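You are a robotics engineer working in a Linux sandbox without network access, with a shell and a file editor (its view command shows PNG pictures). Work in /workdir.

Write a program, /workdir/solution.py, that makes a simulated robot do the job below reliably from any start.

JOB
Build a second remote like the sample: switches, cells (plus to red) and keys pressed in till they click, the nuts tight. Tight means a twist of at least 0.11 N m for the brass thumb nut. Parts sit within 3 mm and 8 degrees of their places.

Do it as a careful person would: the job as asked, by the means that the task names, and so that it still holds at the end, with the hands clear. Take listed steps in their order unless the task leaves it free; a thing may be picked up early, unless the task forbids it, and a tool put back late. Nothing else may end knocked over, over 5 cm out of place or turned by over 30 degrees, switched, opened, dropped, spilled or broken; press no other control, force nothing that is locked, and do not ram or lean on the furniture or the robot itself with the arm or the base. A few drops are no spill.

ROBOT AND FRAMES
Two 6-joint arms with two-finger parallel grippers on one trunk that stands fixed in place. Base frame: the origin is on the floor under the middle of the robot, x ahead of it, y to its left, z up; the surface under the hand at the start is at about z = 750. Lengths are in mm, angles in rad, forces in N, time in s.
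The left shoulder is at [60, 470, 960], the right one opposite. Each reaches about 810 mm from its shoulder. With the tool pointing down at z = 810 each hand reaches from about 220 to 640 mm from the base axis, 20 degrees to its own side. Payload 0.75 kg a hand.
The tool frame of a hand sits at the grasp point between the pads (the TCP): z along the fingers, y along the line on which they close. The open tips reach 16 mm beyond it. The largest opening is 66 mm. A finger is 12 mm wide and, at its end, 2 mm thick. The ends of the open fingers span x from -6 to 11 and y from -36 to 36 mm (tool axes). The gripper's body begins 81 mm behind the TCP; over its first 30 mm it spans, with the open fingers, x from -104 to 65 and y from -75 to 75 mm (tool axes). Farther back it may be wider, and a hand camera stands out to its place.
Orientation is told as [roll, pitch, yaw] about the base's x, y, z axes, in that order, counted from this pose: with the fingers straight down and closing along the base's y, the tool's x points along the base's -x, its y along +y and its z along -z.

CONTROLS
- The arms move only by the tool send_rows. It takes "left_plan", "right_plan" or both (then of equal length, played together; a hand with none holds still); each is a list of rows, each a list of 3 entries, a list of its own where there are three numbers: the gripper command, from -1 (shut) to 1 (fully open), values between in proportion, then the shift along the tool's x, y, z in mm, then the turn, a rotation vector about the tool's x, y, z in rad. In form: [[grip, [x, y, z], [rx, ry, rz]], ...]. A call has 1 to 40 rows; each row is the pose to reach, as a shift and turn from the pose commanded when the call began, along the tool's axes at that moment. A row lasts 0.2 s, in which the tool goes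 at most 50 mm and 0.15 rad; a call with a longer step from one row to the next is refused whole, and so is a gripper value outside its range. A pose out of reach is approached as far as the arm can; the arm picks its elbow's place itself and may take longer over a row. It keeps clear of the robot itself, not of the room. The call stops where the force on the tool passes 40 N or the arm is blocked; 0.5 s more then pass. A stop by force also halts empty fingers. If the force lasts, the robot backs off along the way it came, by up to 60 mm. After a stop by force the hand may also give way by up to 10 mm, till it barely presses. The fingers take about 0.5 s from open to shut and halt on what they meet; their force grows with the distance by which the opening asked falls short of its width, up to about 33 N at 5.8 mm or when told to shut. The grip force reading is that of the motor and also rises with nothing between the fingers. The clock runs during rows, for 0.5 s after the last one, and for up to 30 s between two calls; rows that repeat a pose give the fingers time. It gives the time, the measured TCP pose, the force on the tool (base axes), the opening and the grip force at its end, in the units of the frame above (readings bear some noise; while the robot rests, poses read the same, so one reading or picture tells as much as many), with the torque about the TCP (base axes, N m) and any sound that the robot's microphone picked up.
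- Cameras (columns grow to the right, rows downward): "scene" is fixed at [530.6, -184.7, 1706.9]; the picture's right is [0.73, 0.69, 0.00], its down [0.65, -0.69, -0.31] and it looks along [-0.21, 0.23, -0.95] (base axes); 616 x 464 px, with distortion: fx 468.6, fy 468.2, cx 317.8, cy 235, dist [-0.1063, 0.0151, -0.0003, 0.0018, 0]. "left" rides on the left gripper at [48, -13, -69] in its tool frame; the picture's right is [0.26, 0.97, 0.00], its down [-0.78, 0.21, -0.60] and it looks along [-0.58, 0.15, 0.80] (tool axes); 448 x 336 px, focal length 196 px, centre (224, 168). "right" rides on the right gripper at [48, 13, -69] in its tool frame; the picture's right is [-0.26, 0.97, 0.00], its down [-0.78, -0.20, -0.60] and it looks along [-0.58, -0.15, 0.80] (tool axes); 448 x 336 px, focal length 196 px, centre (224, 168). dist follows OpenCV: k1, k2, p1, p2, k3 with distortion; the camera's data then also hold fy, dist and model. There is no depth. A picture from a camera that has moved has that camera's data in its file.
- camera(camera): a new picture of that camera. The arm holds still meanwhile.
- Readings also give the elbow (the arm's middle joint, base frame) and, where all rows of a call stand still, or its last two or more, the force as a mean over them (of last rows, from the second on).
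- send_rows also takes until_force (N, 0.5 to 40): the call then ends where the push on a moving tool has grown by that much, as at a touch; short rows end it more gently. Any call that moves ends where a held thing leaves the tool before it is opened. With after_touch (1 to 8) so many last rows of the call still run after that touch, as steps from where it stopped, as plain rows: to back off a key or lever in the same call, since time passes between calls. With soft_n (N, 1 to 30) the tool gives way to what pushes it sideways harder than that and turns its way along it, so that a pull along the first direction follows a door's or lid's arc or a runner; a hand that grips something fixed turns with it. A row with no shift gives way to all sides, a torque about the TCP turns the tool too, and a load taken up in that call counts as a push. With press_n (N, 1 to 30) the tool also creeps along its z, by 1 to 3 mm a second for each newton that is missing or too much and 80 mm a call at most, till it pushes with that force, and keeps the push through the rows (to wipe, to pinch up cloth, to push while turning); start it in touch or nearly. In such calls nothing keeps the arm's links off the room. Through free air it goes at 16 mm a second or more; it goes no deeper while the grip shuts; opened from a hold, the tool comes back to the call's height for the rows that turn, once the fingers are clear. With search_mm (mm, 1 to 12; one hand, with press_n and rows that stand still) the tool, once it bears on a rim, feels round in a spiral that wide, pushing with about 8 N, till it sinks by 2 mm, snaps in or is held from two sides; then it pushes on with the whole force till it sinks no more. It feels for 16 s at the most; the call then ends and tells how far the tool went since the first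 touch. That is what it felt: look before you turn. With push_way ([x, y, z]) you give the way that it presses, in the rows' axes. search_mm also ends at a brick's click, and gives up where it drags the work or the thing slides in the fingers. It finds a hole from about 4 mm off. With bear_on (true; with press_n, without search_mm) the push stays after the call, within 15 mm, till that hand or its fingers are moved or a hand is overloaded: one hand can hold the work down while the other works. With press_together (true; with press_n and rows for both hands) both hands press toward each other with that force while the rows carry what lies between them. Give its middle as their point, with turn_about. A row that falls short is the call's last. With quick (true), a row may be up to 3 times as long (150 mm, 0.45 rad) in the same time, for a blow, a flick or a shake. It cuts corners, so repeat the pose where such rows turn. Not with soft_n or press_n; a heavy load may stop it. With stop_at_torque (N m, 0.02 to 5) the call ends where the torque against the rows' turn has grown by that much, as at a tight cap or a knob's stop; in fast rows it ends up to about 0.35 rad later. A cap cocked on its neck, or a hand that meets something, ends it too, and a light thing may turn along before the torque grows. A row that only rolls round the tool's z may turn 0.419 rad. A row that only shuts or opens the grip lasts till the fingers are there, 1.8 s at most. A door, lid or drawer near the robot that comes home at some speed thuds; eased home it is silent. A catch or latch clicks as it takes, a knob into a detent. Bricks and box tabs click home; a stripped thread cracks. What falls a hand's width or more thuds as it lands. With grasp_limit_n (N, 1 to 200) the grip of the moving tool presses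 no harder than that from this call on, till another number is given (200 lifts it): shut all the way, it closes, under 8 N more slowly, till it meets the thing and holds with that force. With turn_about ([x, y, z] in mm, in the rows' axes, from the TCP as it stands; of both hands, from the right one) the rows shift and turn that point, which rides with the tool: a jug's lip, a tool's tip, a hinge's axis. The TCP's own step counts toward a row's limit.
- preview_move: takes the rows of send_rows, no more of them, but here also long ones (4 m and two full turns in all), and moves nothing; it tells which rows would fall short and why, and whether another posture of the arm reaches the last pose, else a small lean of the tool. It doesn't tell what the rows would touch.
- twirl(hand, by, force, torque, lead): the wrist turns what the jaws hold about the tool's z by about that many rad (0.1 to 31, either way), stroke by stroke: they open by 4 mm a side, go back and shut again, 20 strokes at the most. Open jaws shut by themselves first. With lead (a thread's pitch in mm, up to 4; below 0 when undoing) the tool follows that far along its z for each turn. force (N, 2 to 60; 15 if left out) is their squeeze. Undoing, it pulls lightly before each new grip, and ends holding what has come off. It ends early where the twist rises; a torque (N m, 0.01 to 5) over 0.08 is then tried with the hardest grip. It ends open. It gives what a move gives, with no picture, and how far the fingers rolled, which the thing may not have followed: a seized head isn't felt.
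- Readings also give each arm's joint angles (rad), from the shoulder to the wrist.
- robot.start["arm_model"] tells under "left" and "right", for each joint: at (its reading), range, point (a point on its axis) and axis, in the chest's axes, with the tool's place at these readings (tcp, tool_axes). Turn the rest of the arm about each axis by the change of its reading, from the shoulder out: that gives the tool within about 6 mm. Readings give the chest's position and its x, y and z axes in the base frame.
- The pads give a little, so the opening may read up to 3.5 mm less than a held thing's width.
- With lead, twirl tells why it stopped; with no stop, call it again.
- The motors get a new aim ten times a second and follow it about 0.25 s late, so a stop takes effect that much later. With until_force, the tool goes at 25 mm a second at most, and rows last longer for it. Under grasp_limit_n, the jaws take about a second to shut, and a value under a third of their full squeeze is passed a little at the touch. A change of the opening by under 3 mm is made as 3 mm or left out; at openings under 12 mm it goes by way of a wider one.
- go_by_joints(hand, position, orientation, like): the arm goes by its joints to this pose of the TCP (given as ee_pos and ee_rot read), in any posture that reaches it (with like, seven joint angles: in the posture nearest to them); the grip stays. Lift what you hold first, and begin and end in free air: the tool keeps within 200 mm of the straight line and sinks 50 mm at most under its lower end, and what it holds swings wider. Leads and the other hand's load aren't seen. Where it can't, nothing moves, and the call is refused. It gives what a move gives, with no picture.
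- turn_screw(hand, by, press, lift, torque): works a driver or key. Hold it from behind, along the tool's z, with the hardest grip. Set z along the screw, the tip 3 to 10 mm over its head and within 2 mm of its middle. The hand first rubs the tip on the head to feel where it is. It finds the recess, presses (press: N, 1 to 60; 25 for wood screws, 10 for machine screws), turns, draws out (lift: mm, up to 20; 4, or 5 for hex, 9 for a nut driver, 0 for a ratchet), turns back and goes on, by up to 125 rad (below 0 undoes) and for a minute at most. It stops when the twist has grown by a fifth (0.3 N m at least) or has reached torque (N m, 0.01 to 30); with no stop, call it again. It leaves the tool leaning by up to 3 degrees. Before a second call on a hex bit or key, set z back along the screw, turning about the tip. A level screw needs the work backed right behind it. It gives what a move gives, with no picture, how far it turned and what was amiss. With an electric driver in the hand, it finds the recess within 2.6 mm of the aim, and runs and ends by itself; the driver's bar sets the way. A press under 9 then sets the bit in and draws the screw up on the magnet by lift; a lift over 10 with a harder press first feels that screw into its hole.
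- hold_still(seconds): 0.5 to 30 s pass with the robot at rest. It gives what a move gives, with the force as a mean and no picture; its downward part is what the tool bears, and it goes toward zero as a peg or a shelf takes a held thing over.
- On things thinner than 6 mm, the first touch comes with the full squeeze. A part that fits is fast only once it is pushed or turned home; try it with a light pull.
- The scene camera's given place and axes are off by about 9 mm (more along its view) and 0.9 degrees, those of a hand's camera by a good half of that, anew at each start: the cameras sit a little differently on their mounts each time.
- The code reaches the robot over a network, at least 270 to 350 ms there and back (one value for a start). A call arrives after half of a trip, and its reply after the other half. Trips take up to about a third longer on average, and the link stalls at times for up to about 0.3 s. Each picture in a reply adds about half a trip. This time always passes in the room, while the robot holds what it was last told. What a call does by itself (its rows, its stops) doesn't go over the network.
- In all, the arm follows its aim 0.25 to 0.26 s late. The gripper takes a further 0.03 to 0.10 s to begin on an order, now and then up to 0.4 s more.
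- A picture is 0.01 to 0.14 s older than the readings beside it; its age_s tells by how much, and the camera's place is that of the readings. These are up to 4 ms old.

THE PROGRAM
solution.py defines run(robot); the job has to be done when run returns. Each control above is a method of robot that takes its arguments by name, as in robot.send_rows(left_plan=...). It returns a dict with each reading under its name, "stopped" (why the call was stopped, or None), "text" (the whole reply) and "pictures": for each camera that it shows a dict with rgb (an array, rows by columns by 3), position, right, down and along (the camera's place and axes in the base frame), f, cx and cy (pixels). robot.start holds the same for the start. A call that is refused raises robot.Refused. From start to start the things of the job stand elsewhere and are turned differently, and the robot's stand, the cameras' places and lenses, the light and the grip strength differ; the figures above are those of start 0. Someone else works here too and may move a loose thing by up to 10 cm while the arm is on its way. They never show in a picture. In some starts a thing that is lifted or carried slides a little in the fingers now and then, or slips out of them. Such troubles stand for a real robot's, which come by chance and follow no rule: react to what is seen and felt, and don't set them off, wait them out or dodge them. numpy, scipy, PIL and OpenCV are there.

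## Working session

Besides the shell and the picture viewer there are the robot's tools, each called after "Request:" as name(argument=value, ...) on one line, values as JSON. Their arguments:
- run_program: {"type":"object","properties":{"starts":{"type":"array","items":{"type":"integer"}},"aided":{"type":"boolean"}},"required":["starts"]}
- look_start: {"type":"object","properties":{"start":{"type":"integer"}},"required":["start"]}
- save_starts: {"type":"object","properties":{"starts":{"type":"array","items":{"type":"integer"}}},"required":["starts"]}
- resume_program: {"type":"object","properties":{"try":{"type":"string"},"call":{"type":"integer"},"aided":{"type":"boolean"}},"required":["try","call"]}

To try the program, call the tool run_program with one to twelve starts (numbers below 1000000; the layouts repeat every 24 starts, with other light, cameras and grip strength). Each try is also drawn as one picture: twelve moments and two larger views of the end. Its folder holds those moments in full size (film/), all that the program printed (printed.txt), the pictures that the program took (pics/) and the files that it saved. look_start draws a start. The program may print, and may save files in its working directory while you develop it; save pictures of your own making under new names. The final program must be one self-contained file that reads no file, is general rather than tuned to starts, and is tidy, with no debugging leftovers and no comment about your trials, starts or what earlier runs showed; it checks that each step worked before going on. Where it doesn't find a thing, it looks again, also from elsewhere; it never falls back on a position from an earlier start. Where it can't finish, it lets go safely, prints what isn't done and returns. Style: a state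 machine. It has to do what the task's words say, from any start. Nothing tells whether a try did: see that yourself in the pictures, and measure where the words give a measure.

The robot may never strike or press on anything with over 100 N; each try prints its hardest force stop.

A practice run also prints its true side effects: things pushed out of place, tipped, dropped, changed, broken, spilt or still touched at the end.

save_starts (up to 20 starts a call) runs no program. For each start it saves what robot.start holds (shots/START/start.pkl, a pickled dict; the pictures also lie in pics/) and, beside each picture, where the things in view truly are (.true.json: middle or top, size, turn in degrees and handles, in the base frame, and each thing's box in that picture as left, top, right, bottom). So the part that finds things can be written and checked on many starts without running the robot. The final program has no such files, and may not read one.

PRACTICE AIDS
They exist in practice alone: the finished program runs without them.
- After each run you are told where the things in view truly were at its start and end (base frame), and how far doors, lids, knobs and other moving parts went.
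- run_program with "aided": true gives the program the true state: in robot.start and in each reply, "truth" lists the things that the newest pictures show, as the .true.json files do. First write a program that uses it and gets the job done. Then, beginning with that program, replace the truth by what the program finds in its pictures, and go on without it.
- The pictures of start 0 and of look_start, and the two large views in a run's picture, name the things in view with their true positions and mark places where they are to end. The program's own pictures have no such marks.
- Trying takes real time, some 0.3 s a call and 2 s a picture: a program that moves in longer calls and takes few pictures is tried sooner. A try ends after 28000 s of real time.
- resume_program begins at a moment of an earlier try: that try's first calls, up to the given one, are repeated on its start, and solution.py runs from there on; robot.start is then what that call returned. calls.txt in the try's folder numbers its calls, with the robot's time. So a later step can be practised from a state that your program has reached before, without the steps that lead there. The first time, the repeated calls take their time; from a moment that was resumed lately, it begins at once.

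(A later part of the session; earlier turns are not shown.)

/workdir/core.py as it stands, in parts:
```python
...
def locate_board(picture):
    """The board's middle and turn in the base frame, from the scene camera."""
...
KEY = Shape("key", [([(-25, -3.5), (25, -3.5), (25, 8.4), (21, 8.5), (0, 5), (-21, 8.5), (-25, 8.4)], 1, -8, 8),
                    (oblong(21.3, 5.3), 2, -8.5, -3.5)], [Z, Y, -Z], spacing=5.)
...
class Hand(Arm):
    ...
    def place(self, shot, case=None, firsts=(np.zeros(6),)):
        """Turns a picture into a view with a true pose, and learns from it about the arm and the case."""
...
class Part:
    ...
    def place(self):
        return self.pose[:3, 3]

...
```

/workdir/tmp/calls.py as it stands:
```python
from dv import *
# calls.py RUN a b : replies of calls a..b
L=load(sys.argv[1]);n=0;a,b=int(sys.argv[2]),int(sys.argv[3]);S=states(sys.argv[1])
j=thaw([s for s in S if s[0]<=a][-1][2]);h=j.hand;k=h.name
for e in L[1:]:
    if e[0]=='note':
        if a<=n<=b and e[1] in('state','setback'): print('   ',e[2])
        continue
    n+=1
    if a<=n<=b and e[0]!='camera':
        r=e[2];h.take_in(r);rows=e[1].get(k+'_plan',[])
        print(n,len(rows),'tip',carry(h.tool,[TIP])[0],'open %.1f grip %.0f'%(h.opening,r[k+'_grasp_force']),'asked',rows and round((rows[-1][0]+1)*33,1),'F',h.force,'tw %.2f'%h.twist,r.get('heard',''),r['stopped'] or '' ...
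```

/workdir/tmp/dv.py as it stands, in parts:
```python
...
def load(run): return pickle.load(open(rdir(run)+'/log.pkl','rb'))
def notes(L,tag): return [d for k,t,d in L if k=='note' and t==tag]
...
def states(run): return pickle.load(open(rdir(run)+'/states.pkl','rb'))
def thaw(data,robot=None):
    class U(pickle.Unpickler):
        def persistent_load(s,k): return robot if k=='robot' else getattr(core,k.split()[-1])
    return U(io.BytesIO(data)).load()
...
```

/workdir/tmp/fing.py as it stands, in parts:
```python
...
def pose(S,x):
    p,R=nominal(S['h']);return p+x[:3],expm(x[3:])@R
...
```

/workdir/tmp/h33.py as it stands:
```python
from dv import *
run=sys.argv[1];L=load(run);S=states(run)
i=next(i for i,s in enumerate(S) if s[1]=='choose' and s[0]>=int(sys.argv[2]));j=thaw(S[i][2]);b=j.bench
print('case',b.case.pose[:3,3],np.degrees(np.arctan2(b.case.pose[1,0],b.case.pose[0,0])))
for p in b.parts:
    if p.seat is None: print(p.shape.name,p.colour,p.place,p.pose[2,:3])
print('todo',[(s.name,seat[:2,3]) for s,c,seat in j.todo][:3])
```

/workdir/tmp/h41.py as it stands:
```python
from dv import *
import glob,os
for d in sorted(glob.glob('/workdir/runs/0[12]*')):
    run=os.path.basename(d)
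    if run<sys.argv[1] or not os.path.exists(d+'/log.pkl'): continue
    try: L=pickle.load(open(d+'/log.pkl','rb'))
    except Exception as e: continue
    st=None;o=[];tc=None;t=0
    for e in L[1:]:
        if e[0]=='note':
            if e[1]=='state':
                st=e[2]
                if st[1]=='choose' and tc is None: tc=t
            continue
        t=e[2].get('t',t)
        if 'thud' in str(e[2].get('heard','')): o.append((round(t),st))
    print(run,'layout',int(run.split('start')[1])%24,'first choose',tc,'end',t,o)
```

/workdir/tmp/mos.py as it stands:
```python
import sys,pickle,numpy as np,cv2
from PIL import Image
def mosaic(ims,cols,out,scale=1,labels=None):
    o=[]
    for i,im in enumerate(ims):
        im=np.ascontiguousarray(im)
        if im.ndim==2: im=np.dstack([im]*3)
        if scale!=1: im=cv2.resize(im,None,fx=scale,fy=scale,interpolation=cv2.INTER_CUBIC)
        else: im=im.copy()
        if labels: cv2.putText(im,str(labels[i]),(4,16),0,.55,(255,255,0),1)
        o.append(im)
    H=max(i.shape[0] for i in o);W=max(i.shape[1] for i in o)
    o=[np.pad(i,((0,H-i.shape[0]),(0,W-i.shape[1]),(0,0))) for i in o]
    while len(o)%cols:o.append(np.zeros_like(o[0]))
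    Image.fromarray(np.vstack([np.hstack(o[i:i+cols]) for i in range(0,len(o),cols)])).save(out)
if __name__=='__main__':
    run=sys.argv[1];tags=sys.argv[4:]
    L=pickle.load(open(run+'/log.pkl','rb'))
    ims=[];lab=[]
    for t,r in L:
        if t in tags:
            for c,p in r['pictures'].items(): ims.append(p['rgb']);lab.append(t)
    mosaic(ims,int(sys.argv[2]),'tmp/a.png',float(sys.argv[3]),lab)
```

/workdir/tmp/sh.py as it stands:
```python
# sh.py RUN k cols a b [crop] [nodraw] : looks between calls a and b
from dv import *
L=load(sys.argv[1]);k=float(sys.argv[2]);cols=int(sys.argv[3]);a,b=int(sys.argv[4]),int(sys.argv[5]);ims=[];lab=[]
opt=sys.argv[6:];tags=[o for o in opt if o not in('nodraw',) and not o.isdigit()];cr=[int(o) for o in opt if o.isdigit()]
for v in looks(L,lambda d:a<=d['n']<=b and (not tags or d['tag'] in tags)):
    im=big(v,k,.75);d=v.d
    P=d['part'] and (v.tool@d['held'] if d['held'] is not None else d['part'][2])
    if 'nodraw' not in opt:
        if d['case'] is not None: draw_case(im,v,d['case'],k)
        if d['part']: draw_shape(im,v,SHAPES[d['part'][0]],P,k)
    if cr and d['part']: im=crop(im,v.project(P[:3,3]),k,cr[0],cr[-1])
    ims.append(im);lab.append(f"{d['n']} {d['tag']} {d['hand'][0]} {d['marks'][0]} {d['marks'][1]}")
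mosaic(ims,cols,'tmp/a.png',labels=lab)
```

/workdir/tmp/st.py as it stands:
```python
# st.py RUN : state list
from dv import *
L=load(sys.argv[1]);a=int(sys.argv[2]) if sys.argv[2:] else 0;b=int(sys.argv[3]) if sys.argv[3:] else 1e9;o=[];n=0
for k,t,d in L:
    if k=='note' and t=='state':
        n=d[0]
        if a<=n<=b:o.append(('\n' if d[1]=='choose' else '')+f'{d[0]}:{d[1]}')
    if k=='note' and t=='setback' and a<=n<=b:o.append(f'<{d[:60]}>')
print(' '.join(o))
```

View /workdir/tmp/a.png

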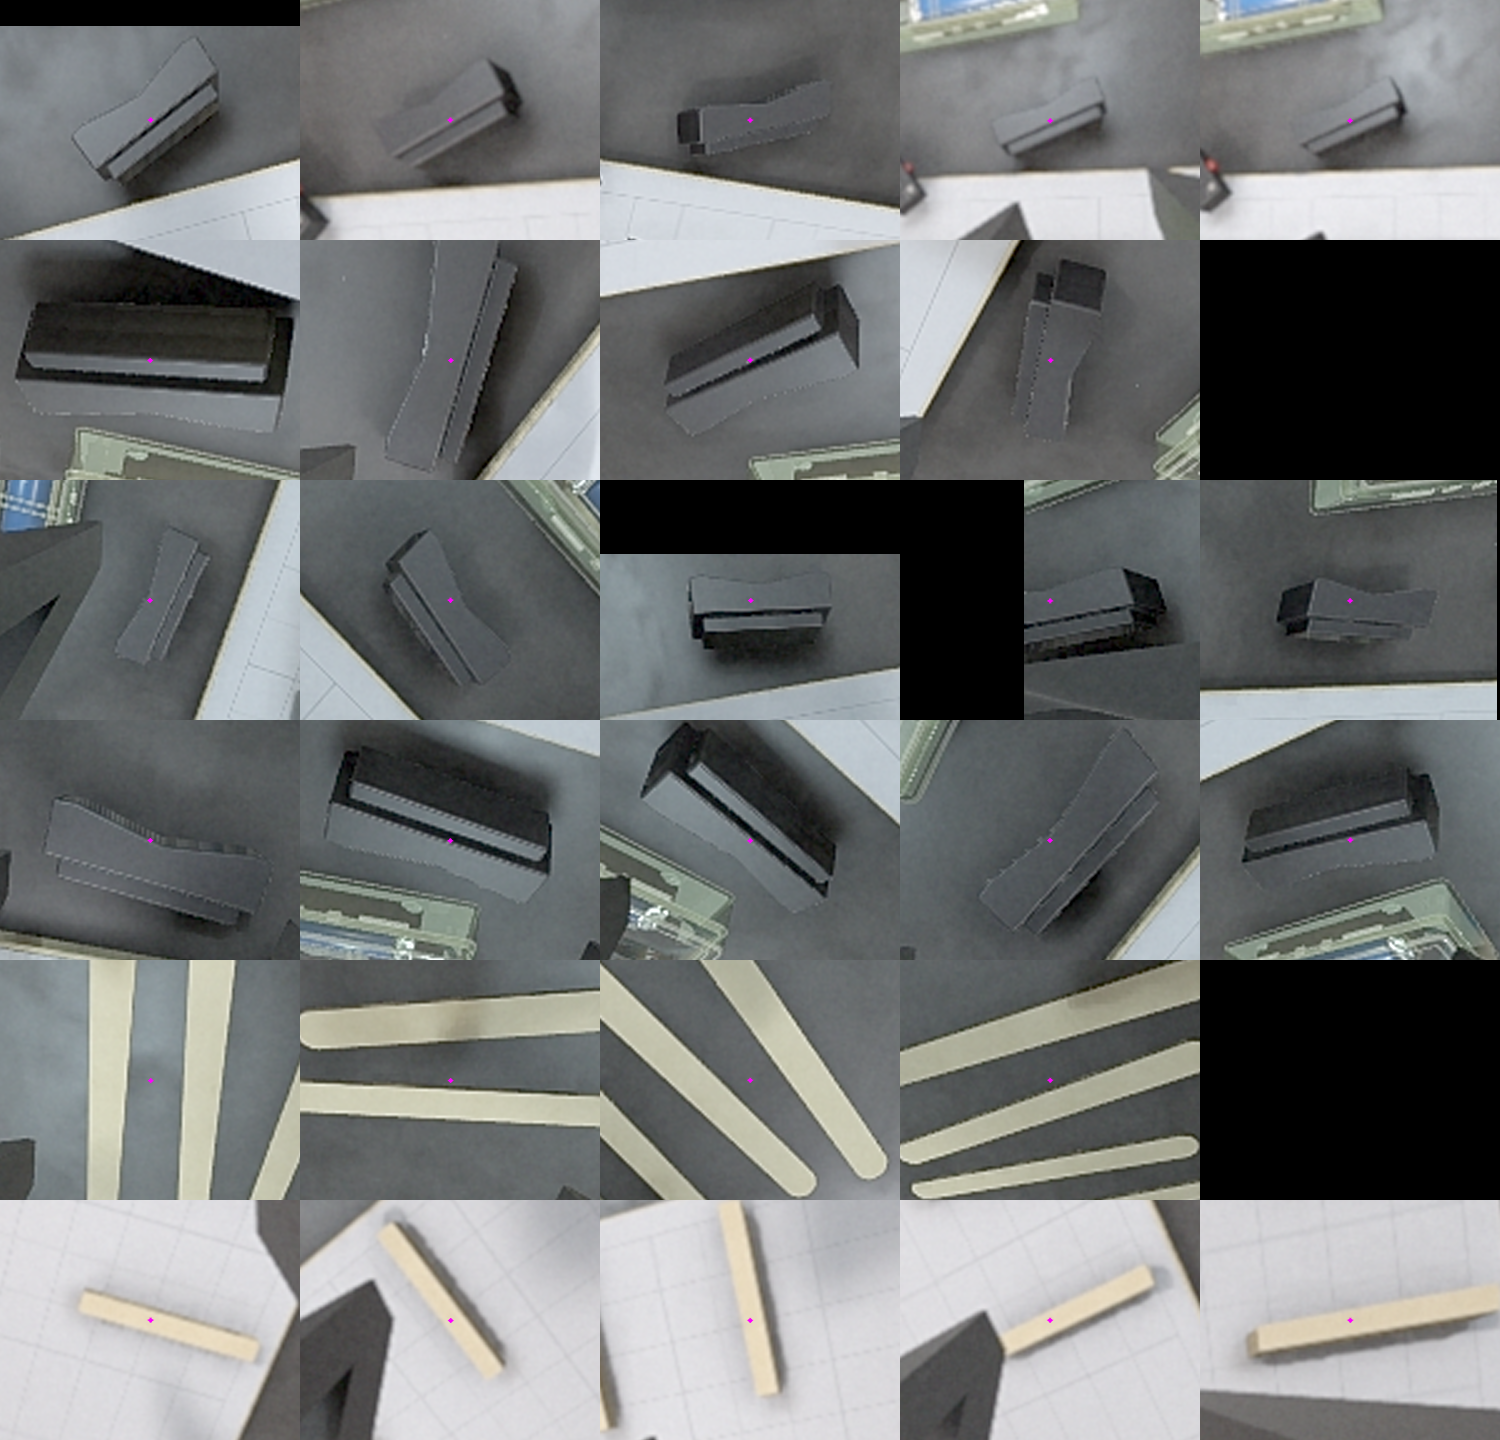

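```bash
cd /workdir; python3 tmp/st.py 025_start134 560 800 | cut -c1-420; python3 tmp/calls.py 025_start134 636 650 | cut -c1-250; echo; python3 tmp/st.py 025_start135 220 1040 | cut -c1-420; python3 tmp/calls.py 025_start135 585 600 | cut -c1-250
```

```text
560:aim 562:tilt_in 566:release 569:confirm 569:poke 578:record 
578:choose 579:inspect 583:take 586:take 593:put_down 600:inspect 604:take 612:bring 614:aim 616:tilt_in 620:release 623:confirm 623:poke 632:record 
632:choose 632:inspect 636:take 646:bring <bring: the left arm was stopped in row 6 (left hand): the he> 647:recover 649:survey 
666:choose 666:inspect 670:take 677:bring 679:aim 682:insert 684:release 687:confirm 687:check_plate 691:record 
691:choose 691:inspect 695:take 702:bring 704:aim 707:insert 709:press 710:release 713:confirm 713:record 
713:choose 713:inspect 717:take 725:bring 727:aim 731:insert 733:press 734:release 737:confirm 737:record 
737:choose 737:inspect 741:take 747:bring 749:aim 754:insert 756:press 757:release 760:confirm 760:record 
760:choose 760:inspect 
768:choose 769:inspect 
777:choose <choose: no key is in sight> 777:recover 779:survey
    (636, 'take')
637 40 tip [  59.45 -220.37   32.97] open 65.8 grip 0 asked 65.0 F [-5.8  5.8  0.8] tw 0.03  
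638 4 tip [  58.65 -219.89   28.08] open 65.8 grip 0 asked 65.0 F [-3.1  4.4 -0.7] tw -0.02  
640 5 tip [  59.47 -218.67   14.45] open 65.8 grip 0 asked 65.0 F [-0.4  1.5 -0.6] tw 0.01  
641 4 tip [  60.8  -220.66   15.19] open 65.8 grip 0 asked 65.0 F [ 4.3 -4.  -0.3] tw -0.02  
642 6 tip [  59.39 -218.53    6.96] open 65.8 grip 0 asked 65.0 F [ 1.9 -0.9 -1. ] tw -0.01  
643 4 tip [  59.44 -219.32    8.72] open 65.8 grip 0 asked 65.0 F [ 1.5 -1.6 -0.3] tw 0.01  
644 3 tip [  60.87 -220.67   12.99] open 54.7 grip 33 asked 0.0 F [-2.49  2.94 -0.63] tw -0.03  
645 7 tip [  59.26 -219.97   30.38] open 54.7 grip 33 asked 0.0 F [ 5.4 -5.7 -0.3] tw 0.00  
    (646, 'bring')
647 15 tip [  70.05 -142.09   64.5 ] open 0.0 grip 26 asked 0.0 F [-1.6  0.8 -0.4] tw -0.03  stopped in row 6 (left hand): the held thing left the tool; the commanded pose is now the measured one
    bring: the left arm was stopped in row 6 (left hand): the held thing left the tool; the commanded pose is now the measured one
    (647, 'recover')
648 1 tip [  70.29 -142.31   65.  ] open 0.0 grip 26 asked 0.0 F [-0.2  0.  -2.3] tw -0.01  
649 2 tip [  70.42 -142.74   65.59] open 4.1 grip 0 asked 4.5 F [ 2.05 -1.58 -1.78] tw -0.01  
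    (649, 'survey')
650 11 tip [   4.51 -112.18  105.18] open 66.0 grip 0 asked 66.0 F [-3.8  3.6 -1.3] tw 0.00  

220:take 231:put_down 238:inspect 242:take <take: the switch is no longer under the fingers> 246:recover 248:survey 
261:choose 262:inspect <inspect: the black switch is not where it was> 271:recover 273:survey 
288:choose 288:inspect 
296:choose 297:inspect 301:take 310:bring 313:aim 316:insert 318:press 319:release 322:confirm 322:record 
322:choose 323:inspect 327:take 337:put_down 344:inspect 348:take 359:put_down 366:inspect 370:take 378:bring 380:aim 383:insert 385:press 386:release 389:confirm 389:record 
389:choose 389:inspect 393:take 402:put_down 409:inspect 413:take 422:bring 424:aim 431:insert 433:press 435:release 438:confirm 438:record 
438:choose 438:inspect 442:take 449:put_down 456:inspect 460:take 466:bring 468:aim 473:insert 475:press 476:release 479:confirm 479:record 
479:choose 479:make_room 
489:choose 489:inspect <inspect: the black switch is not where it was> 498:recover 500:survey 
514:choose 514:inspect <inspect: the black switch is not where it was> 522:recover 524:survey 
538:choose 539:inspect <inspect: the black switch is not where it was> 547:recover 549:survey 
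560:choose 560:inspect 568:take 576:put_down 583:inspect 587:take 594:put_down <put_down: the left arm was stopped in row 28 (left hand): th> 595:recover 599:survey 
614:choose 614:inspect 618:take 624:put_down 631:inspect 635:take 642:put_down 649:inspect 653:take 661:bring 663:aim 667:insert 669:press 670:release 673:confirm 673:record 
673:choose 674:inspect 679:take 687:put_down 694:inspect 698:take 711:bring 713:aim 715:tilt_in 719:release 722:confirm 722:poke 731:record 
731:choose 732:inspect 737:take 744:put_down 751:inspect 755:take 765:bring 767:aim 769:tilt_in 773:release 776:confirm 776:poke 787:record 
787:choose 788:inspect 792:take 802:bring 804:aim 810:insert 814:aim 819:insert 821:release 824:confirm 824:check_plate 828:record 
828:choose 829:inspect 833:take 839:put_down 846:inspect 850:take 860:put_down 867:inspect 871:take 878:bring 880:aim 888:insert 891:aim 899:insert 901:press 905:release 908:confirm 908:poke <poke: the key does not click in> 921:recover 921:inspect 925:take 934:bring 936:aim 940:insert 942:press 942:release 945:confirm 945:record 
945:choose 945:inspect 949:take 959:bring 962:aim 964:insert 966:press 968:release 971:confirm 971:record 
971:choose 972:inspect 976:take 983:put_down 990:inspect 994:take 1006:bring 1008:aim 1010:insert 1012:press 1014:release 1017:confirm 1017:record 
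1017:choose 1017:make_room <make_room: no hand can take and fit the black key> 1017:recover 1019:survey 
1036:choose <choose: no key is in sight> 1036:recover 1036:survey
586 14 tip [ 53.06 160.56  45.41] open 65.8 grip 0 asked 66.0 F [-0.3  0.9 -1.5] tw -0.05  
    (587, 'take')
588 40 tip [ 60.72 162.19  59.17] open 36.9 grip 0 asked 37.0 F [ 3.  -2.7 -2.7] tw -0.00  
589 7 tip [ 62.45 161.44  23.32] open 36.9 grip 0 asked 37.0 F [ 1.  -0.9 -0.8] tw 0.02  
591 5 tip [ 60.97 161.49  11.22] open 36.9 grip 0 asked 37.0 F [-1.1  0.6 -0.4] tw -0.00  
592 6 tip [ 61.66 160.9    5.06] open 36.9 grip 0 asked 37.0 F [ 0.2  0.6 -1.6] tw 0.02  
593 3 tip [ 61.76 160.89   5.15] open 26.8 grip 33 asked 0.0 F [-0.03  0.17 -0.1 ] tw -0.00  
594 7 tip [ 61.52 160.98  27.32] open 26.8 grip 33 asked 0.0 F [-0.9  0.3 -2.1] tw -0.02  
    (594, 'put_down')
595 40 tip [-27.51 166.96  41.22] open 0.0 grip 26 asked 0.0 F [ 1.6 -0.7  1. ] tw 0.03  stopped in row 28 (left hand): the held thing left the tool; the commanded pose is now the measured one
    put_down: the left arm was stopped in row 28 (left hand): the held thing left the tool; the commanded pose is now the measured one
    (595, 'recover')
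596 1 tip [-28.05 167.05  40.94] open 0.0 grip 26 asked 0.0 F [ 0.2 -0.5 -2.3] tw 0.03  
597 2 tip [-27.58 166.76  41.32] open 4.0 grip 0 asked 4.5 F [ 0.96 -1.11 -2.45] tw 0.02  
598 1 tip [-27.38 166.63  41.6 ] open 4.0 grip 0 asked 4.5 F [ 0.4 -0.4 -2.4] tw 0.05  
599 8 tip [-25.56 163.45  68.34] open 4.0 grip 0 asked 4.5 F [-0.3  0.7 -2.1] tw -0.01  
    (599, 'survey')
600 13 tip [-34.01 182.19  94.62] open 65.7 grip 0 asked 66.0 F [1.7 0.1 0.4] tw 0.01  
```

```bash
cd /workdir/tmp; python3 h41.py 025; python3 st.py 025_start134 0 560 | cut -c1-420; cat > h45.py <<'E'
from dv import *
# case pose and black key through the states
run=sys.argv[1];S=states(run);last=None
for n,name,data in S:
    j=thaw(data);b=j.bench
    if not b.case: continue
    p=np.r_[b.case.pose[:2,3],np.degrees(np.arctan2(b.case.pose[1,0],b.case.pose[0,0]))]
    if last is None or abs(p-last).max()>3: print(n,name,p.round(1),[q.place.round() for q in b.parts if q.shape is KEY and q.colour=='black']);last=p
E
python3 h45.py 025_start134
```

```text
025_start121 layout 1 first choose 171.2 end 2438.8 []
025_start130 layout 10 first choose 171.5 end 3842.5 []
025_start134 layout 14 first choose 171.7 end 3102.7 [(896, (411, 'put_down'))]
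025_start135 layout 15 first choose 188.4 end 2943.7 []
025_start139 layout 19 first choose 195.0 end 2046.4 []
025_start140 layout 20 first choose 188.7 end 3213.0 []
025_start141 layout 21 first choose 188.1 end 2736.2 []
025_start142 layout 22 first choose 173.2 end 3953.1 []
0:set_up 18:survey 
82:choose 82:inspect 86:take 92:put_down 100:inspect 104:take 112:bring 114:aim 117:insert 119:press 120:release 123:confirm 123:record 
123:choose 123:inspect 127:take 134:put_down 141:inspect 145:take 155:put_down 162:inspect 166:take 173:put_down 180:inspect 184:take 194:bring 196:aim 198:insert 201:aim 208:insert 211:aim 215:insert 218:aim 222:insert 224:press 224:release 227:confirm 227:record 
227:choose 227:inspect 231:take 239:put_down 246:inspect 250:take 259:put_down 266:inspect 270:take 278:bring 280:aim 286:insert 288:press 288:release 291:confirm 291:record 
291:choose 291:inspect 295:take 301:put_down 308:inspect 312:take 323:bring 325:aim 327:insert 329:press 331:release 334:confirm 334:record 
334:choose 334:inspect 338:take 344:put_down 351:inspect 355:take 361:bring 363:aim 368:insert 370:press 371:release 374:confirm 374:record 
374:choose 374:inspect 378:take 386:put_down 393:inspect 399:take 411:put_down 418:inspect 422:take 430:bring 432:aim 436:insert 438:press 439:release 442:confirm 442:record 
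442:choose 442:inspect 446:take 452:put_down 459:inspect 463:take 471:bring 473:aim 478:insert 480:press 482:release 485:confirm 485:record 
485:choose 485:inspect 489:take 495:put_down 502:inspect 506:take 513:bring 515:aim 517:insert 519:press 520:release 523:confirm 523:record 
523:choose 524:inspect 529:take 537:put_down 544:inspect 548:take 558:bring 560:aim
82 choose [9.2 0.2 0. ] [array([-100.,  -46.,    9.])]
378 take [ 8.3  3.6 -0.2] [array([-100.,  -46.,    9.])]
566 release [7.  9.4 0.1] [array([-100.,  -46.,    9.])]
620 release [ 7.9 18.6 -1.4] [array([-100.,  -46.,    9.])]
702 bring [ 4.8 18.8 -3.6] [array([-100.,  -46.,    9.]), array([ 203., -268.,   -0.])]
1027 choose [-37.  -52.8  -4.3] [array([-31.,  60.,   9.])]
```

View /workdir/runs/025_start134/film.png

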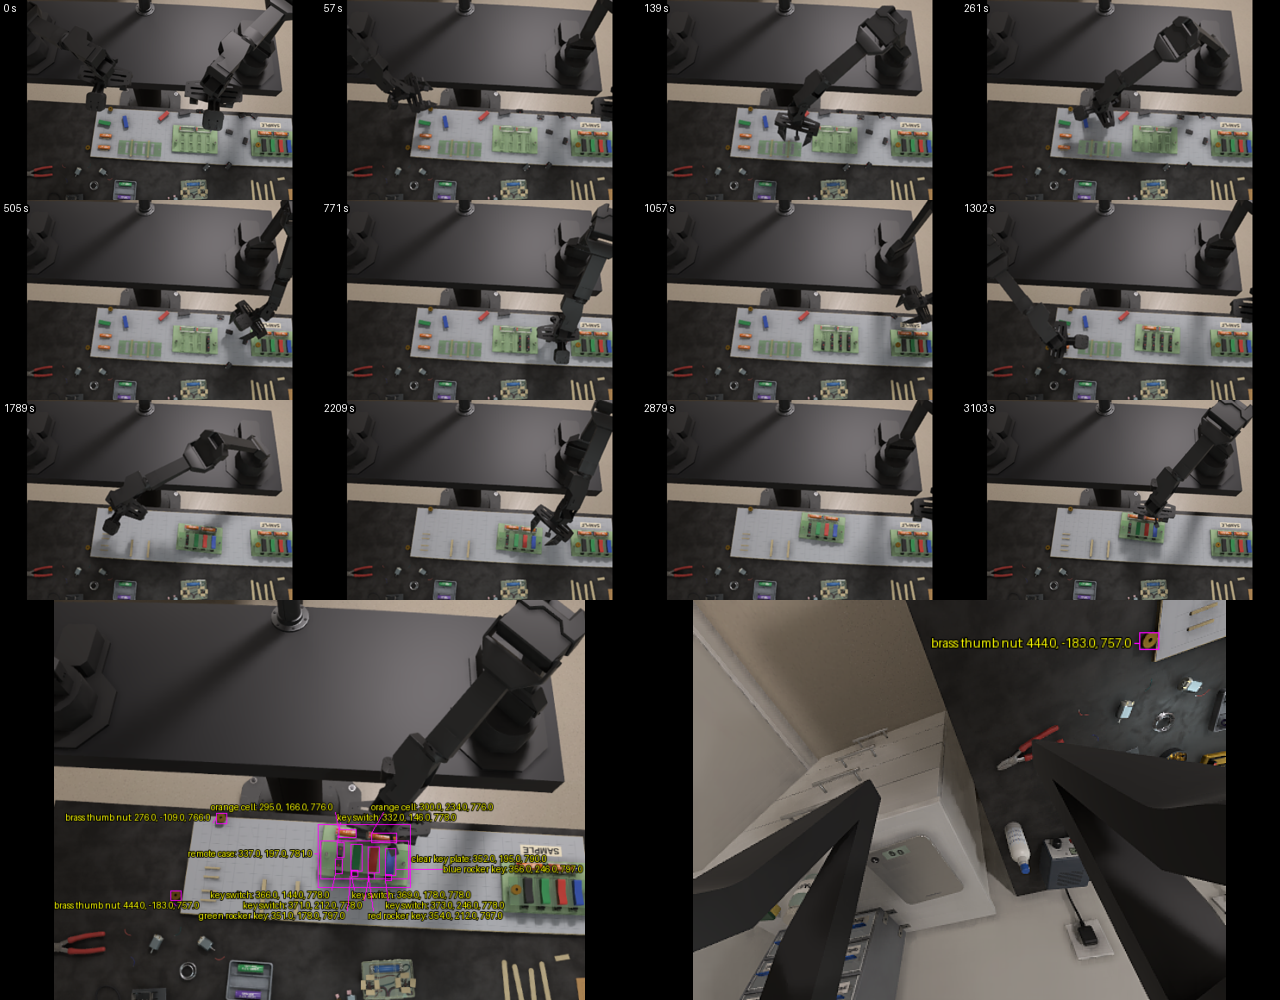

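```bash
cd /workdir; python3 tmp/calls.py 025_start134 386 418 | cut -c1-200; python3 tmp/sh.py 025_start134 1.1 3 386 418
```

```text
386 7 tip [  7.82 207.2   25.26] open 26.9 grip 33 asked 0.0 F [ 2.1  0.  -0.8] tw 0.01  
    (386, 'put_down')
387 30 tip [-80.27 -61.88  20.71] open 26.9 grip 32 asked 0.0 F [-1.5  0.1  1.7] tw 0.03  
389 5 tip [-76.2  -66.14  19.03] open 26.9 grip 33 asked 0.0 F [-0.9  1.6 14.6] tw -0.02  
390 10 tip [-74.26 -68.66  18.61] open 26.9 grip 34 asked 0.0 F [-0.87  1.57 26.16] tw -0.00  
391 1 tip [-74.21 -68.5   19.09] open 26.9 grip 33 asked 0.0 F [ 3.6 -3.9  5.5] tw -0.03  
392 2 tip [-75.02 -67.61  18.71] open 37.0 grip 0 asked 37.0 F [ 1.06 -1.37  0.65] tw 0.07  
393 8 tip [-75.42 -66.56  40.68] open 37.0 grip 0 asked 37.0 F [-0.4 -0.2 -0.6] tw -0.00  
    (393, 'inspect')
394 7 tip [-64.38 -66.88  46.76] open 66.0 grip 0 asked 66.0 F [ 1.4 -0.3  0.4] tw 0.03  
396 18 tip [-76.03 -76.93  46.84] open 66.0 grip 0 asked 66.0 F [ 0.7 -0.3  0.3] tw 0.02  
398 12 tip [-62.19 -75.83  37.5 ] open 66.0 grip 0 asked 66.0 F [-0.4  0.9 -0.2] tw 0.01  
    (399, 'take')
400 22 tip [-70.92 -60.29  29.65] open 19.2 grip 0 asked 19.0 F [ 0.   0.8 -1.1] tw 0.01  
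402 5 tip [-65.73 -59.19  19.69] open 18.7 grip 0 asked 19.0 F [2.4 2.6 3.6] tw -0.02  
403 4 tip [-66.31 -59.9   19.69] open 18.7 grip 0 asked 19.0 F [0.8 3.6 3.6] tw -0.04  
404 4 tip [-66.31 -60.33  19.14] open 18.7 grip 0 asked 19.0 F [1.6 0.5 3.3] tw -0.04  
405 4 tip [-68.88 -60.68  20.  ] open 18.7 grip 0 asked 19.0 F [2.3 2.2 4. ] tw -0.05  
406 6 tip [-67.66 -63.06  13.37] open 18.7 grip 0 asked 19.0 F [ 2.3 -2.4  6.2] tw -0.06  
407 4 tip [-68.14 -62.63  13.73] open 18.7 grip 0 asked 19.0 F [ 2.1 -0.5  5.3] tw -0.03  
408 4 tip [-67.88 -62.17  13.48] open 18.7 grip 0 asked 19.0 F [ 3.9 -2.7  8.8] tw -0.10  
409 4 tip [-67.97 -62.17  13.08] open 18.7 grip 0 asked 19.0 F [ 3.8 -2.8 10.7] tw -0.10  
410 3 tip [-69.15 -62.35  12.88] open 9.1 grip 33 asked 0.0 F [ 1.93 -1.99  6.76] tw 0.02  
411 7 tip [-73.37 -60.42  27.5 ] open 9.1 grip 33 asked 0.0 F [ 1.1 -2.9 -1. ] tw 0.03  
    (411, 'put_down')
412 22 tip [ -82.45 -200.39   22.96] open 9.1 grip 34 asked 0.0 F [ 0.2 -0.6 -1.4] tw 0.03 thud 
414 5 tip [ -80.95 -201.46   15.53] open 9.1 grip 33 asked 0.0 F [ 1.3 -0.8 -0.6] tw 0.01  
415 5 tip [ -80.1  -202.14   12.27] open 9.1 grip 33 asked 0.0 F [-3.32  3.13  2.82] tw 0.04  
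416 1 tip [ -79.9  -202.47   12.57] open 9.1 grip 33 asked 0.0 F [ 0.9  0.4 -0.3] tw -0.01  
417 2 tip [ -80.16 -202.66   12.9 ] open 19.2 grip 0 asked 19.0 F [ 0.3  -0.37 -0.46] tw 0.00  
418 8 tip [ -81.67 -202.45   36.46] open 19.2 grip 0 asked 19.0 F [ 0.6 -0.1 -0.6] tw 0.00  
    (418, 'inspect')
```

View /workdir/tmp/a.png

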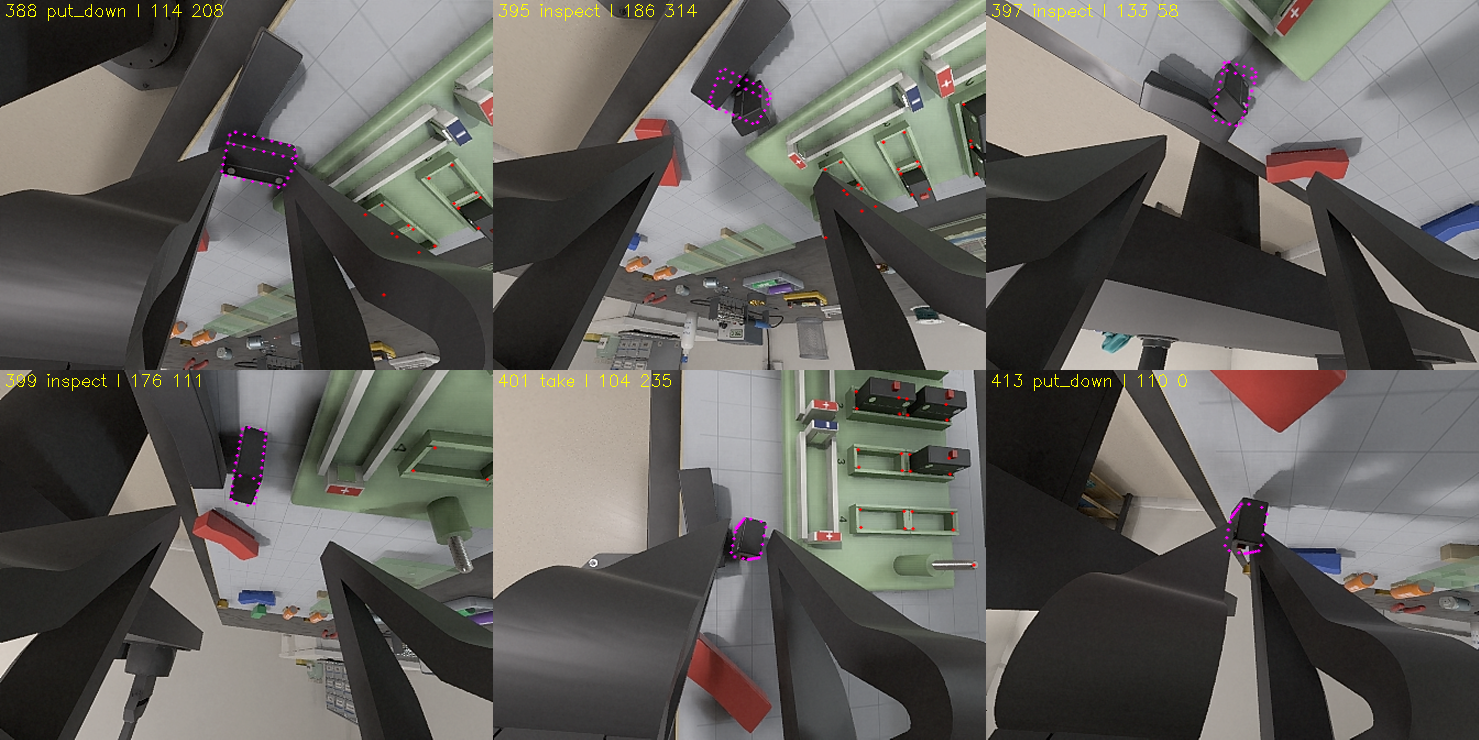

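```bash
cd /workdir; python3 tmp/st.py 025_start139 160 910 | cut -c1-420; cd tmp; python3 h45.py 025_start139; python3 h33.py 025_start139 85;  python3 h33.py 025_start139 300
```

```text
162:insert 164:press 165:release 168:confirm 168:record 
168:choose 168:inspect 172:take 179:put_down 186:inspect 190:take <take: the switch is no longer under the fingers> 193:recover 195:survey <survey: the case and the sample are not both in sight> 212:recover 212:survey <survey: the case and the sample are not both in sight> 279:recover 279:survey 
341:choose 341:inspect 345:take 353:put_down 360:inspect 364:take 372:bring 374:aim 381:insert 383:press 384:release 387:confirm 387:record 
387:choose 388:inspect 392:take 399:put_down 406:inspect 410:take <take: the switch is no longer under the fingers> 414:recover 416:survey 
432:choose 432:inspect 436:take 445:bring 447:aim 451:insert 453:press 457:release 460:confirm 460:poke <poke: the case is not where it was> 463:recover 465:survey 530:confirm 530:poke <poke: the switch does not click in> 542:recover 544:inspect 
552:choose 553:inspect 557:take 567:put_down 574:inspect 578:take 585:bring 587:aim 590:insert 592:press 592:release 595:confirm 595:record 
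595:choose 595:inspect 599:take 605:put_down 612:inspect 616:take 623:put_down 630:inspect 634:take 640:bring 642:aim 647:insert 649:press 650:release 653:confirm 653:record 
653:choose 653:inspect 657:take 663:put_down 670:inspect 674:take 680:bring 682:aim 686:insert 688:press 689:release 692:confirm 692:record 
692:choose 692:inspect <inspect: the black switch is not where it was> 700:recover 702:survey <survey: the case and the sample are not both in sight> 718:recover 718:survey <survey: the case and the sample are not both in sight> 780:recover 780:survey 
846:choose 847:inspect <inspect: the black switch is not where it was> 855:recover 857:survey 
874:choose 874:inspect <inspect: the black switch is not where it was> 882:recover 884:survey 
898:choose 899:inspect <inspect: the black switch is not where it was> 907:recover
85 choose [9.3 0.2 0.1] [array([  67., -300.,    9.])]
392 take [2.8 1.1 0. ] [array([  67., -300.,    9.])]
432 choose [8.3 0.7 0. ] [array([  67., -300.,    9.])]
447 aim [3.2 0.8 0.1] [array([  67., -300.,    9.])]
530 confirm [8.3 0.7 0.1] [array([  67., -300.,    9.])]
552 choose [4.6 0.5 0. ] [array([  67., -300.,    9.])]
578 take [ 7.9  1.3 -0.1] [array([  67., -300.,    9.])]
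case [9.29 0.16 0.  ] 0.054298653773481496
key blue [  97.71 -245.7     8.48] [ 0. -0.  1.]
nut brass [ 100.75 -431.88   -1.99] [ 0. -0.  1.]
nut brass [ -14.42 -427.09    0.48] [-0.23 -0.97 -0.  ]
key green [  -4.58 -224.74    8.49] [-0.  0.  1.]
cell orange [ 115.38 -364.63    7.15] [0.04 0.   1.  ]
plate pale green [ 159.52 -219.34   11.04] [0. 0. 1.]
key red [  -0.74 -335.07    8.49] [-0. -0.  1.]
switch black [113.1  226.41   1.51] [0.42 0.9  0.12]
switch black [ 76.68 119.51   5.  ] [-0.  1. -0.]
key black [  66.9  -299.91    8.5 ] [-0.  0.  1.]
switch black [-26.22 126.49   5.  ] [0. 1. 0.]
switch black [-96.62 140.6    5.01] [ 0.  1. -0.]
switch black [-102.37  280.08    4.99] [-0.  1. -0.]
switch black [-87.45 -44.29   5.02] [-0.  1. -0.]
switch black [-80.84  43.91   5.  ] [0. 1. 0.]
todo [('switch', array([32.75, 51.  ])), ('switch', array([-0.75, 51.  ])), ('switch', array([32.75, 17.  ]))]
case [8.61 0.17 0.  ] 0.07089353177679342
key blue [  97.71 -245.7     8.48] [ 0. -0.  1.]
nut brass [ 100.75 -431.88   -1.99] [ 0. -0.  1.]
nut brass [ -14.42 -427.09    0.48] [-0.23 -0.97 -0.  ]
key green [  -4.58 -224.74    8.49] [-0.  0.  1.]
cell orange [ 115.38 -364.63    7.15] [0.04 0.   1.  ]
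plate pale green [ 159.52 -219.34   11.04] [0. 0. 1.]
key red [  -0.74 -335.07    8.49] [-0. -0.  1.]
switch black [113.1  226.41   1.51] [0.42 0.9  0.12]
key black [  66.9  -299.91    8.5 ] [-0.  0.  1.]
switch black [-96.62 140.6    5.01] [ 0.  1. -0.]
switch black [-102.37  280.08    4.99] [-0.  1. -0.]
switch black [  94.78 -139.47    7.98] [-0.  0.  1.]
switch black [  11.69 -110.81    5.  ] [0. 1. 0.]
switch black [-80.66  44.03   5.  ] [0. 1. 0.]
todo [('switch', array([-0.75, 51.  ])), ('switch', array([-0.75, 17.  ])), ('switch', array([ 32.75, -17.  ]))]
```

View /workdir/runs/025_start139/film.png

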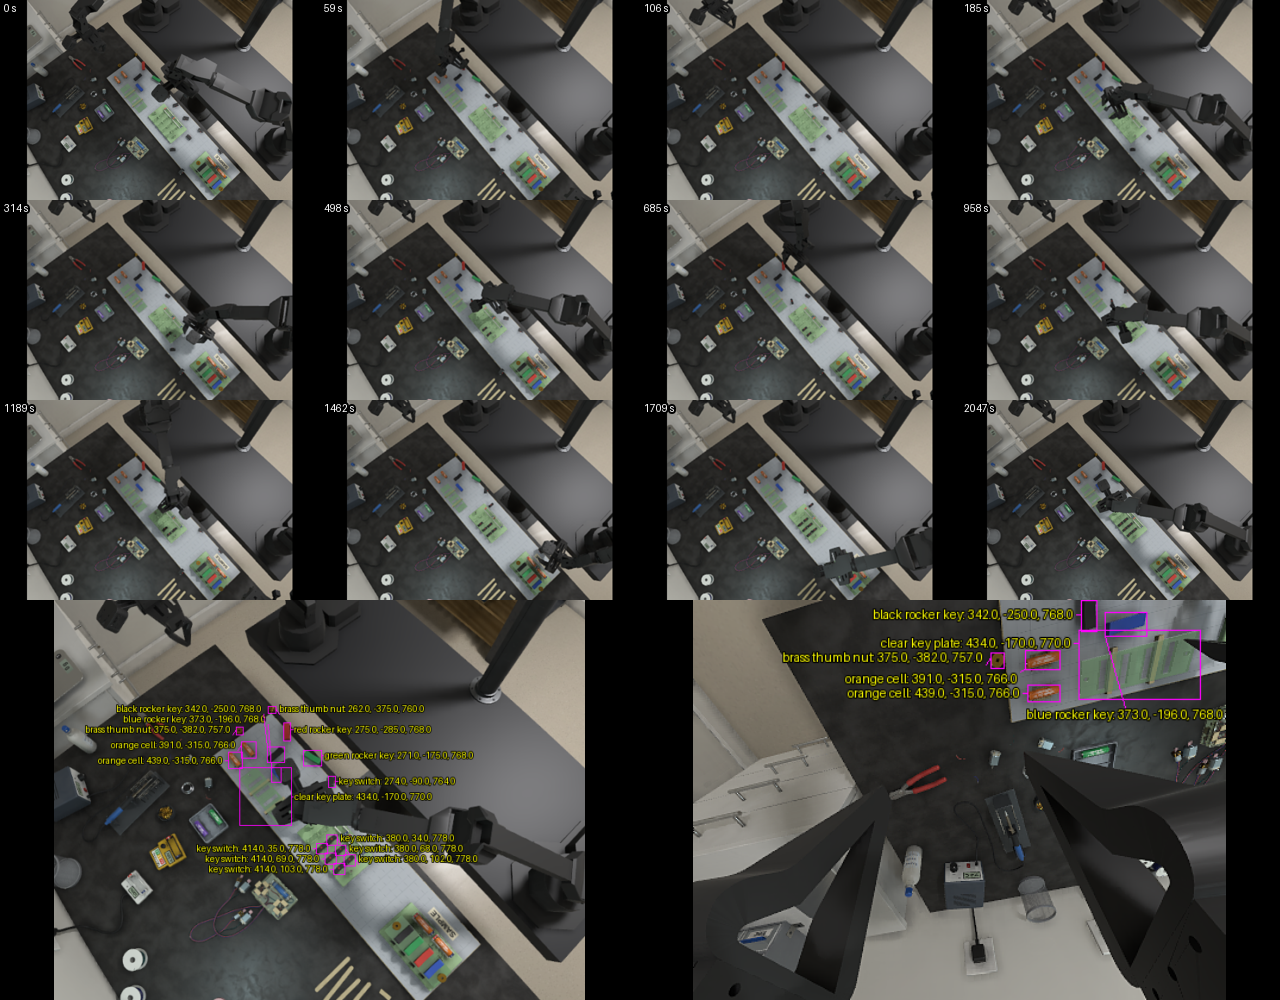

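```bash
cd /workdir/tmp; cat > h46.py <<'E'
from dv import *
import os
for run in sorted(os.path.basename(d) for p in sys.argv[1:] for d in glob.glob(f'/workdir/runs/{p}*')):
    S=states(run);j=thaw(S[1][2]);L=load(run)
    b=locate_board(L[0][2]['pictures']['scene'])
    print(run,b[[0,1,3]],[h.calibration.state[[0,1,3]] for h in j.hands],[(d['hand'][0],int(d['marks'][0]),d['step'][:2].round().tolist()) for d in notes(L,'look')[:10] if d['tag']=='set_up'])
E
python3 h46.py 025; cd ..; python3 tmp/sh.py 025_start139 1 4 0 21 set_up
```

```text
025_start121 [342.43  94.99   0.02] [array([338.3 , 105.96,   0.02]), array([324.15,  95.88,  -0.01])] [('l', 146, [13.0, -4.0]), ('l', 161, [2.0, 0.0]), ('l', 228, [1.0, 0.0]), ('l', 360, [-0.0, 0.0]), ('l', 224, [0.0, 0.0]), ('r', 260, [28.0, -10.0]), ('r', 269, [-0.0, -0.0]), ('r', 318, [0.0, 0.0]), ('r', 410, [0.0, -0.0]), ('r', 359, [-0.0, -0.0])]
025_start130 [481.99 118.57  -0.02] [array([459.96,  92.86,  -0.01]), array([482.71,  93.98,  -0.01])] [('l', 154, [15.0, 17.0]), ('l', 171, [0.0, 1.0]), ('l', 206, [1.0, -0.0]), ('l', 343, [0.0, 0.0]), ('l', 299, [-0.0, -0.0]), ('r', 123, [2.0, 21.0]), ('r', 285, [0.0, 0.0]), ('r', 225, [-0.0, -1.0]), ('r', 383, [-0.0, -0.0]), ('r', 255, [0.0, 0.0])]
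025_start134 [370. 260.   0.] [array([375.4 , 255.2 ,   0.01]), array([365.54, 253.2 ,   0.  ])] [('l', 143, [-4.0, 14.0]), ('l', 142, [2.0, -0.0]), ('l', 198, [0.0, -1.0]), ('l', 329, [0.0, -0.0]), ('l', 299, [-0.0, 0.0]), ('r', 116, [-1.0, 9.0]), ('r', 259, [-1.0, -0.0]), ('r', 250, [-0.0, 0.0])]
025_start135 [370.42  95.48   0.02] [array([373.32,  95.47,   0.  ]), array([373.89, 104.61,   0.01])] [('l', 169, [-10.0, -11.0]), ('l', 181, [-0.0, 0.0]), ('l', 258, [1.0, 0.0]), ('l', 389, [0.0, -0.0]), ('l', 278, [0.0, -0.0]), ('r', 115, [1.0, -0.0]), ('r', 273, [-1.0, -1.0]), ('r', 235, [0.0, 0.0]), ('r', 371, [-0.0, -0.0]), ('r', 299, [0.0, 0.0])]
025_start139 [338.  52.   0.] [array([363.24,  45.26,  -0.01]), array([278.33,  51.74,  -0.01])] [('l', 49, [-33.0, -3.0]), ('l', 95, [-3.0, 2.0]), ('l', 136, [-1.0, -0.0]), ('l', 290, [-0.0, -1.0]), ('l', 193, [0.0, -0.0]), ('r', 107, [55.0, 7.0]), ('r', 118, [7.0, -3.0]), ('r', 162, [1.0, -0.0]), ('r', 223, [1.0, 0.0]), ('r', 242, [1.0, -0.0])]
025_start140 [315.71 250.55   0.02] [array([322.1 , 249.36,   0.  ]), array([314.95, 255.17,   0.02])] [('l', 99, [-11.0, -4.0]), ('l', 185, [-3.0, 1.0]), ('l', 224, [-0.0, -1.0]), ('l', 320, [0.0, -1.0]), ('l', 295, [-0.0, -0.0]), ('r', 106, [-2.0, 1.0]), ('r', 238, [-1.0, -0.0]), ('r', 276, [-1.0, -1.0]), ('r', 382, [-0.0, 0.0])]
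025_start141 [370. 156.   0.] [array([376.15, 154.3 ,   0.01]), array([375.45, 146.22,  -0.01])] [('l', 141, [-2.0, 10.0]), ('l', 123, [1.0, -1.0]), ('l', 191, [-0.0, 0.0]), ('l', 346, [0.0, -0.0]), ('l', 234, [0.0, -0.0]), ('r', 119, [-2.0, 4.0]), ('r', 250, [-1.0, 0.0]), ('r', 236, [1.0, -0.0]), ('r', 327, [-0.0, -1.0]), ('r', 246, [-0.0, -0.0])]
025_start142 [429.02  63.48  -0.02] [array([426.32,  48.91,  -0.  ]), array([429.02,  55.06,   0.01])] [('l', 170, [10.0, 14.0]), ('l', 189, [0.0, 1.0]), ('l', 236, [0.0, -0.0]), ('l', 400, [-0.0, -0.0]), ('l', 309, [0.0, 0.0]), ('r', 266, [-3.0, 20.0]), ('r', 266, [0.0, 0.0]), ('r', 277, [-0.0, -0.0]), ('r', 408, [-0.0, 0.0]), ('r', 274, [-0.0, -1.0])]
```

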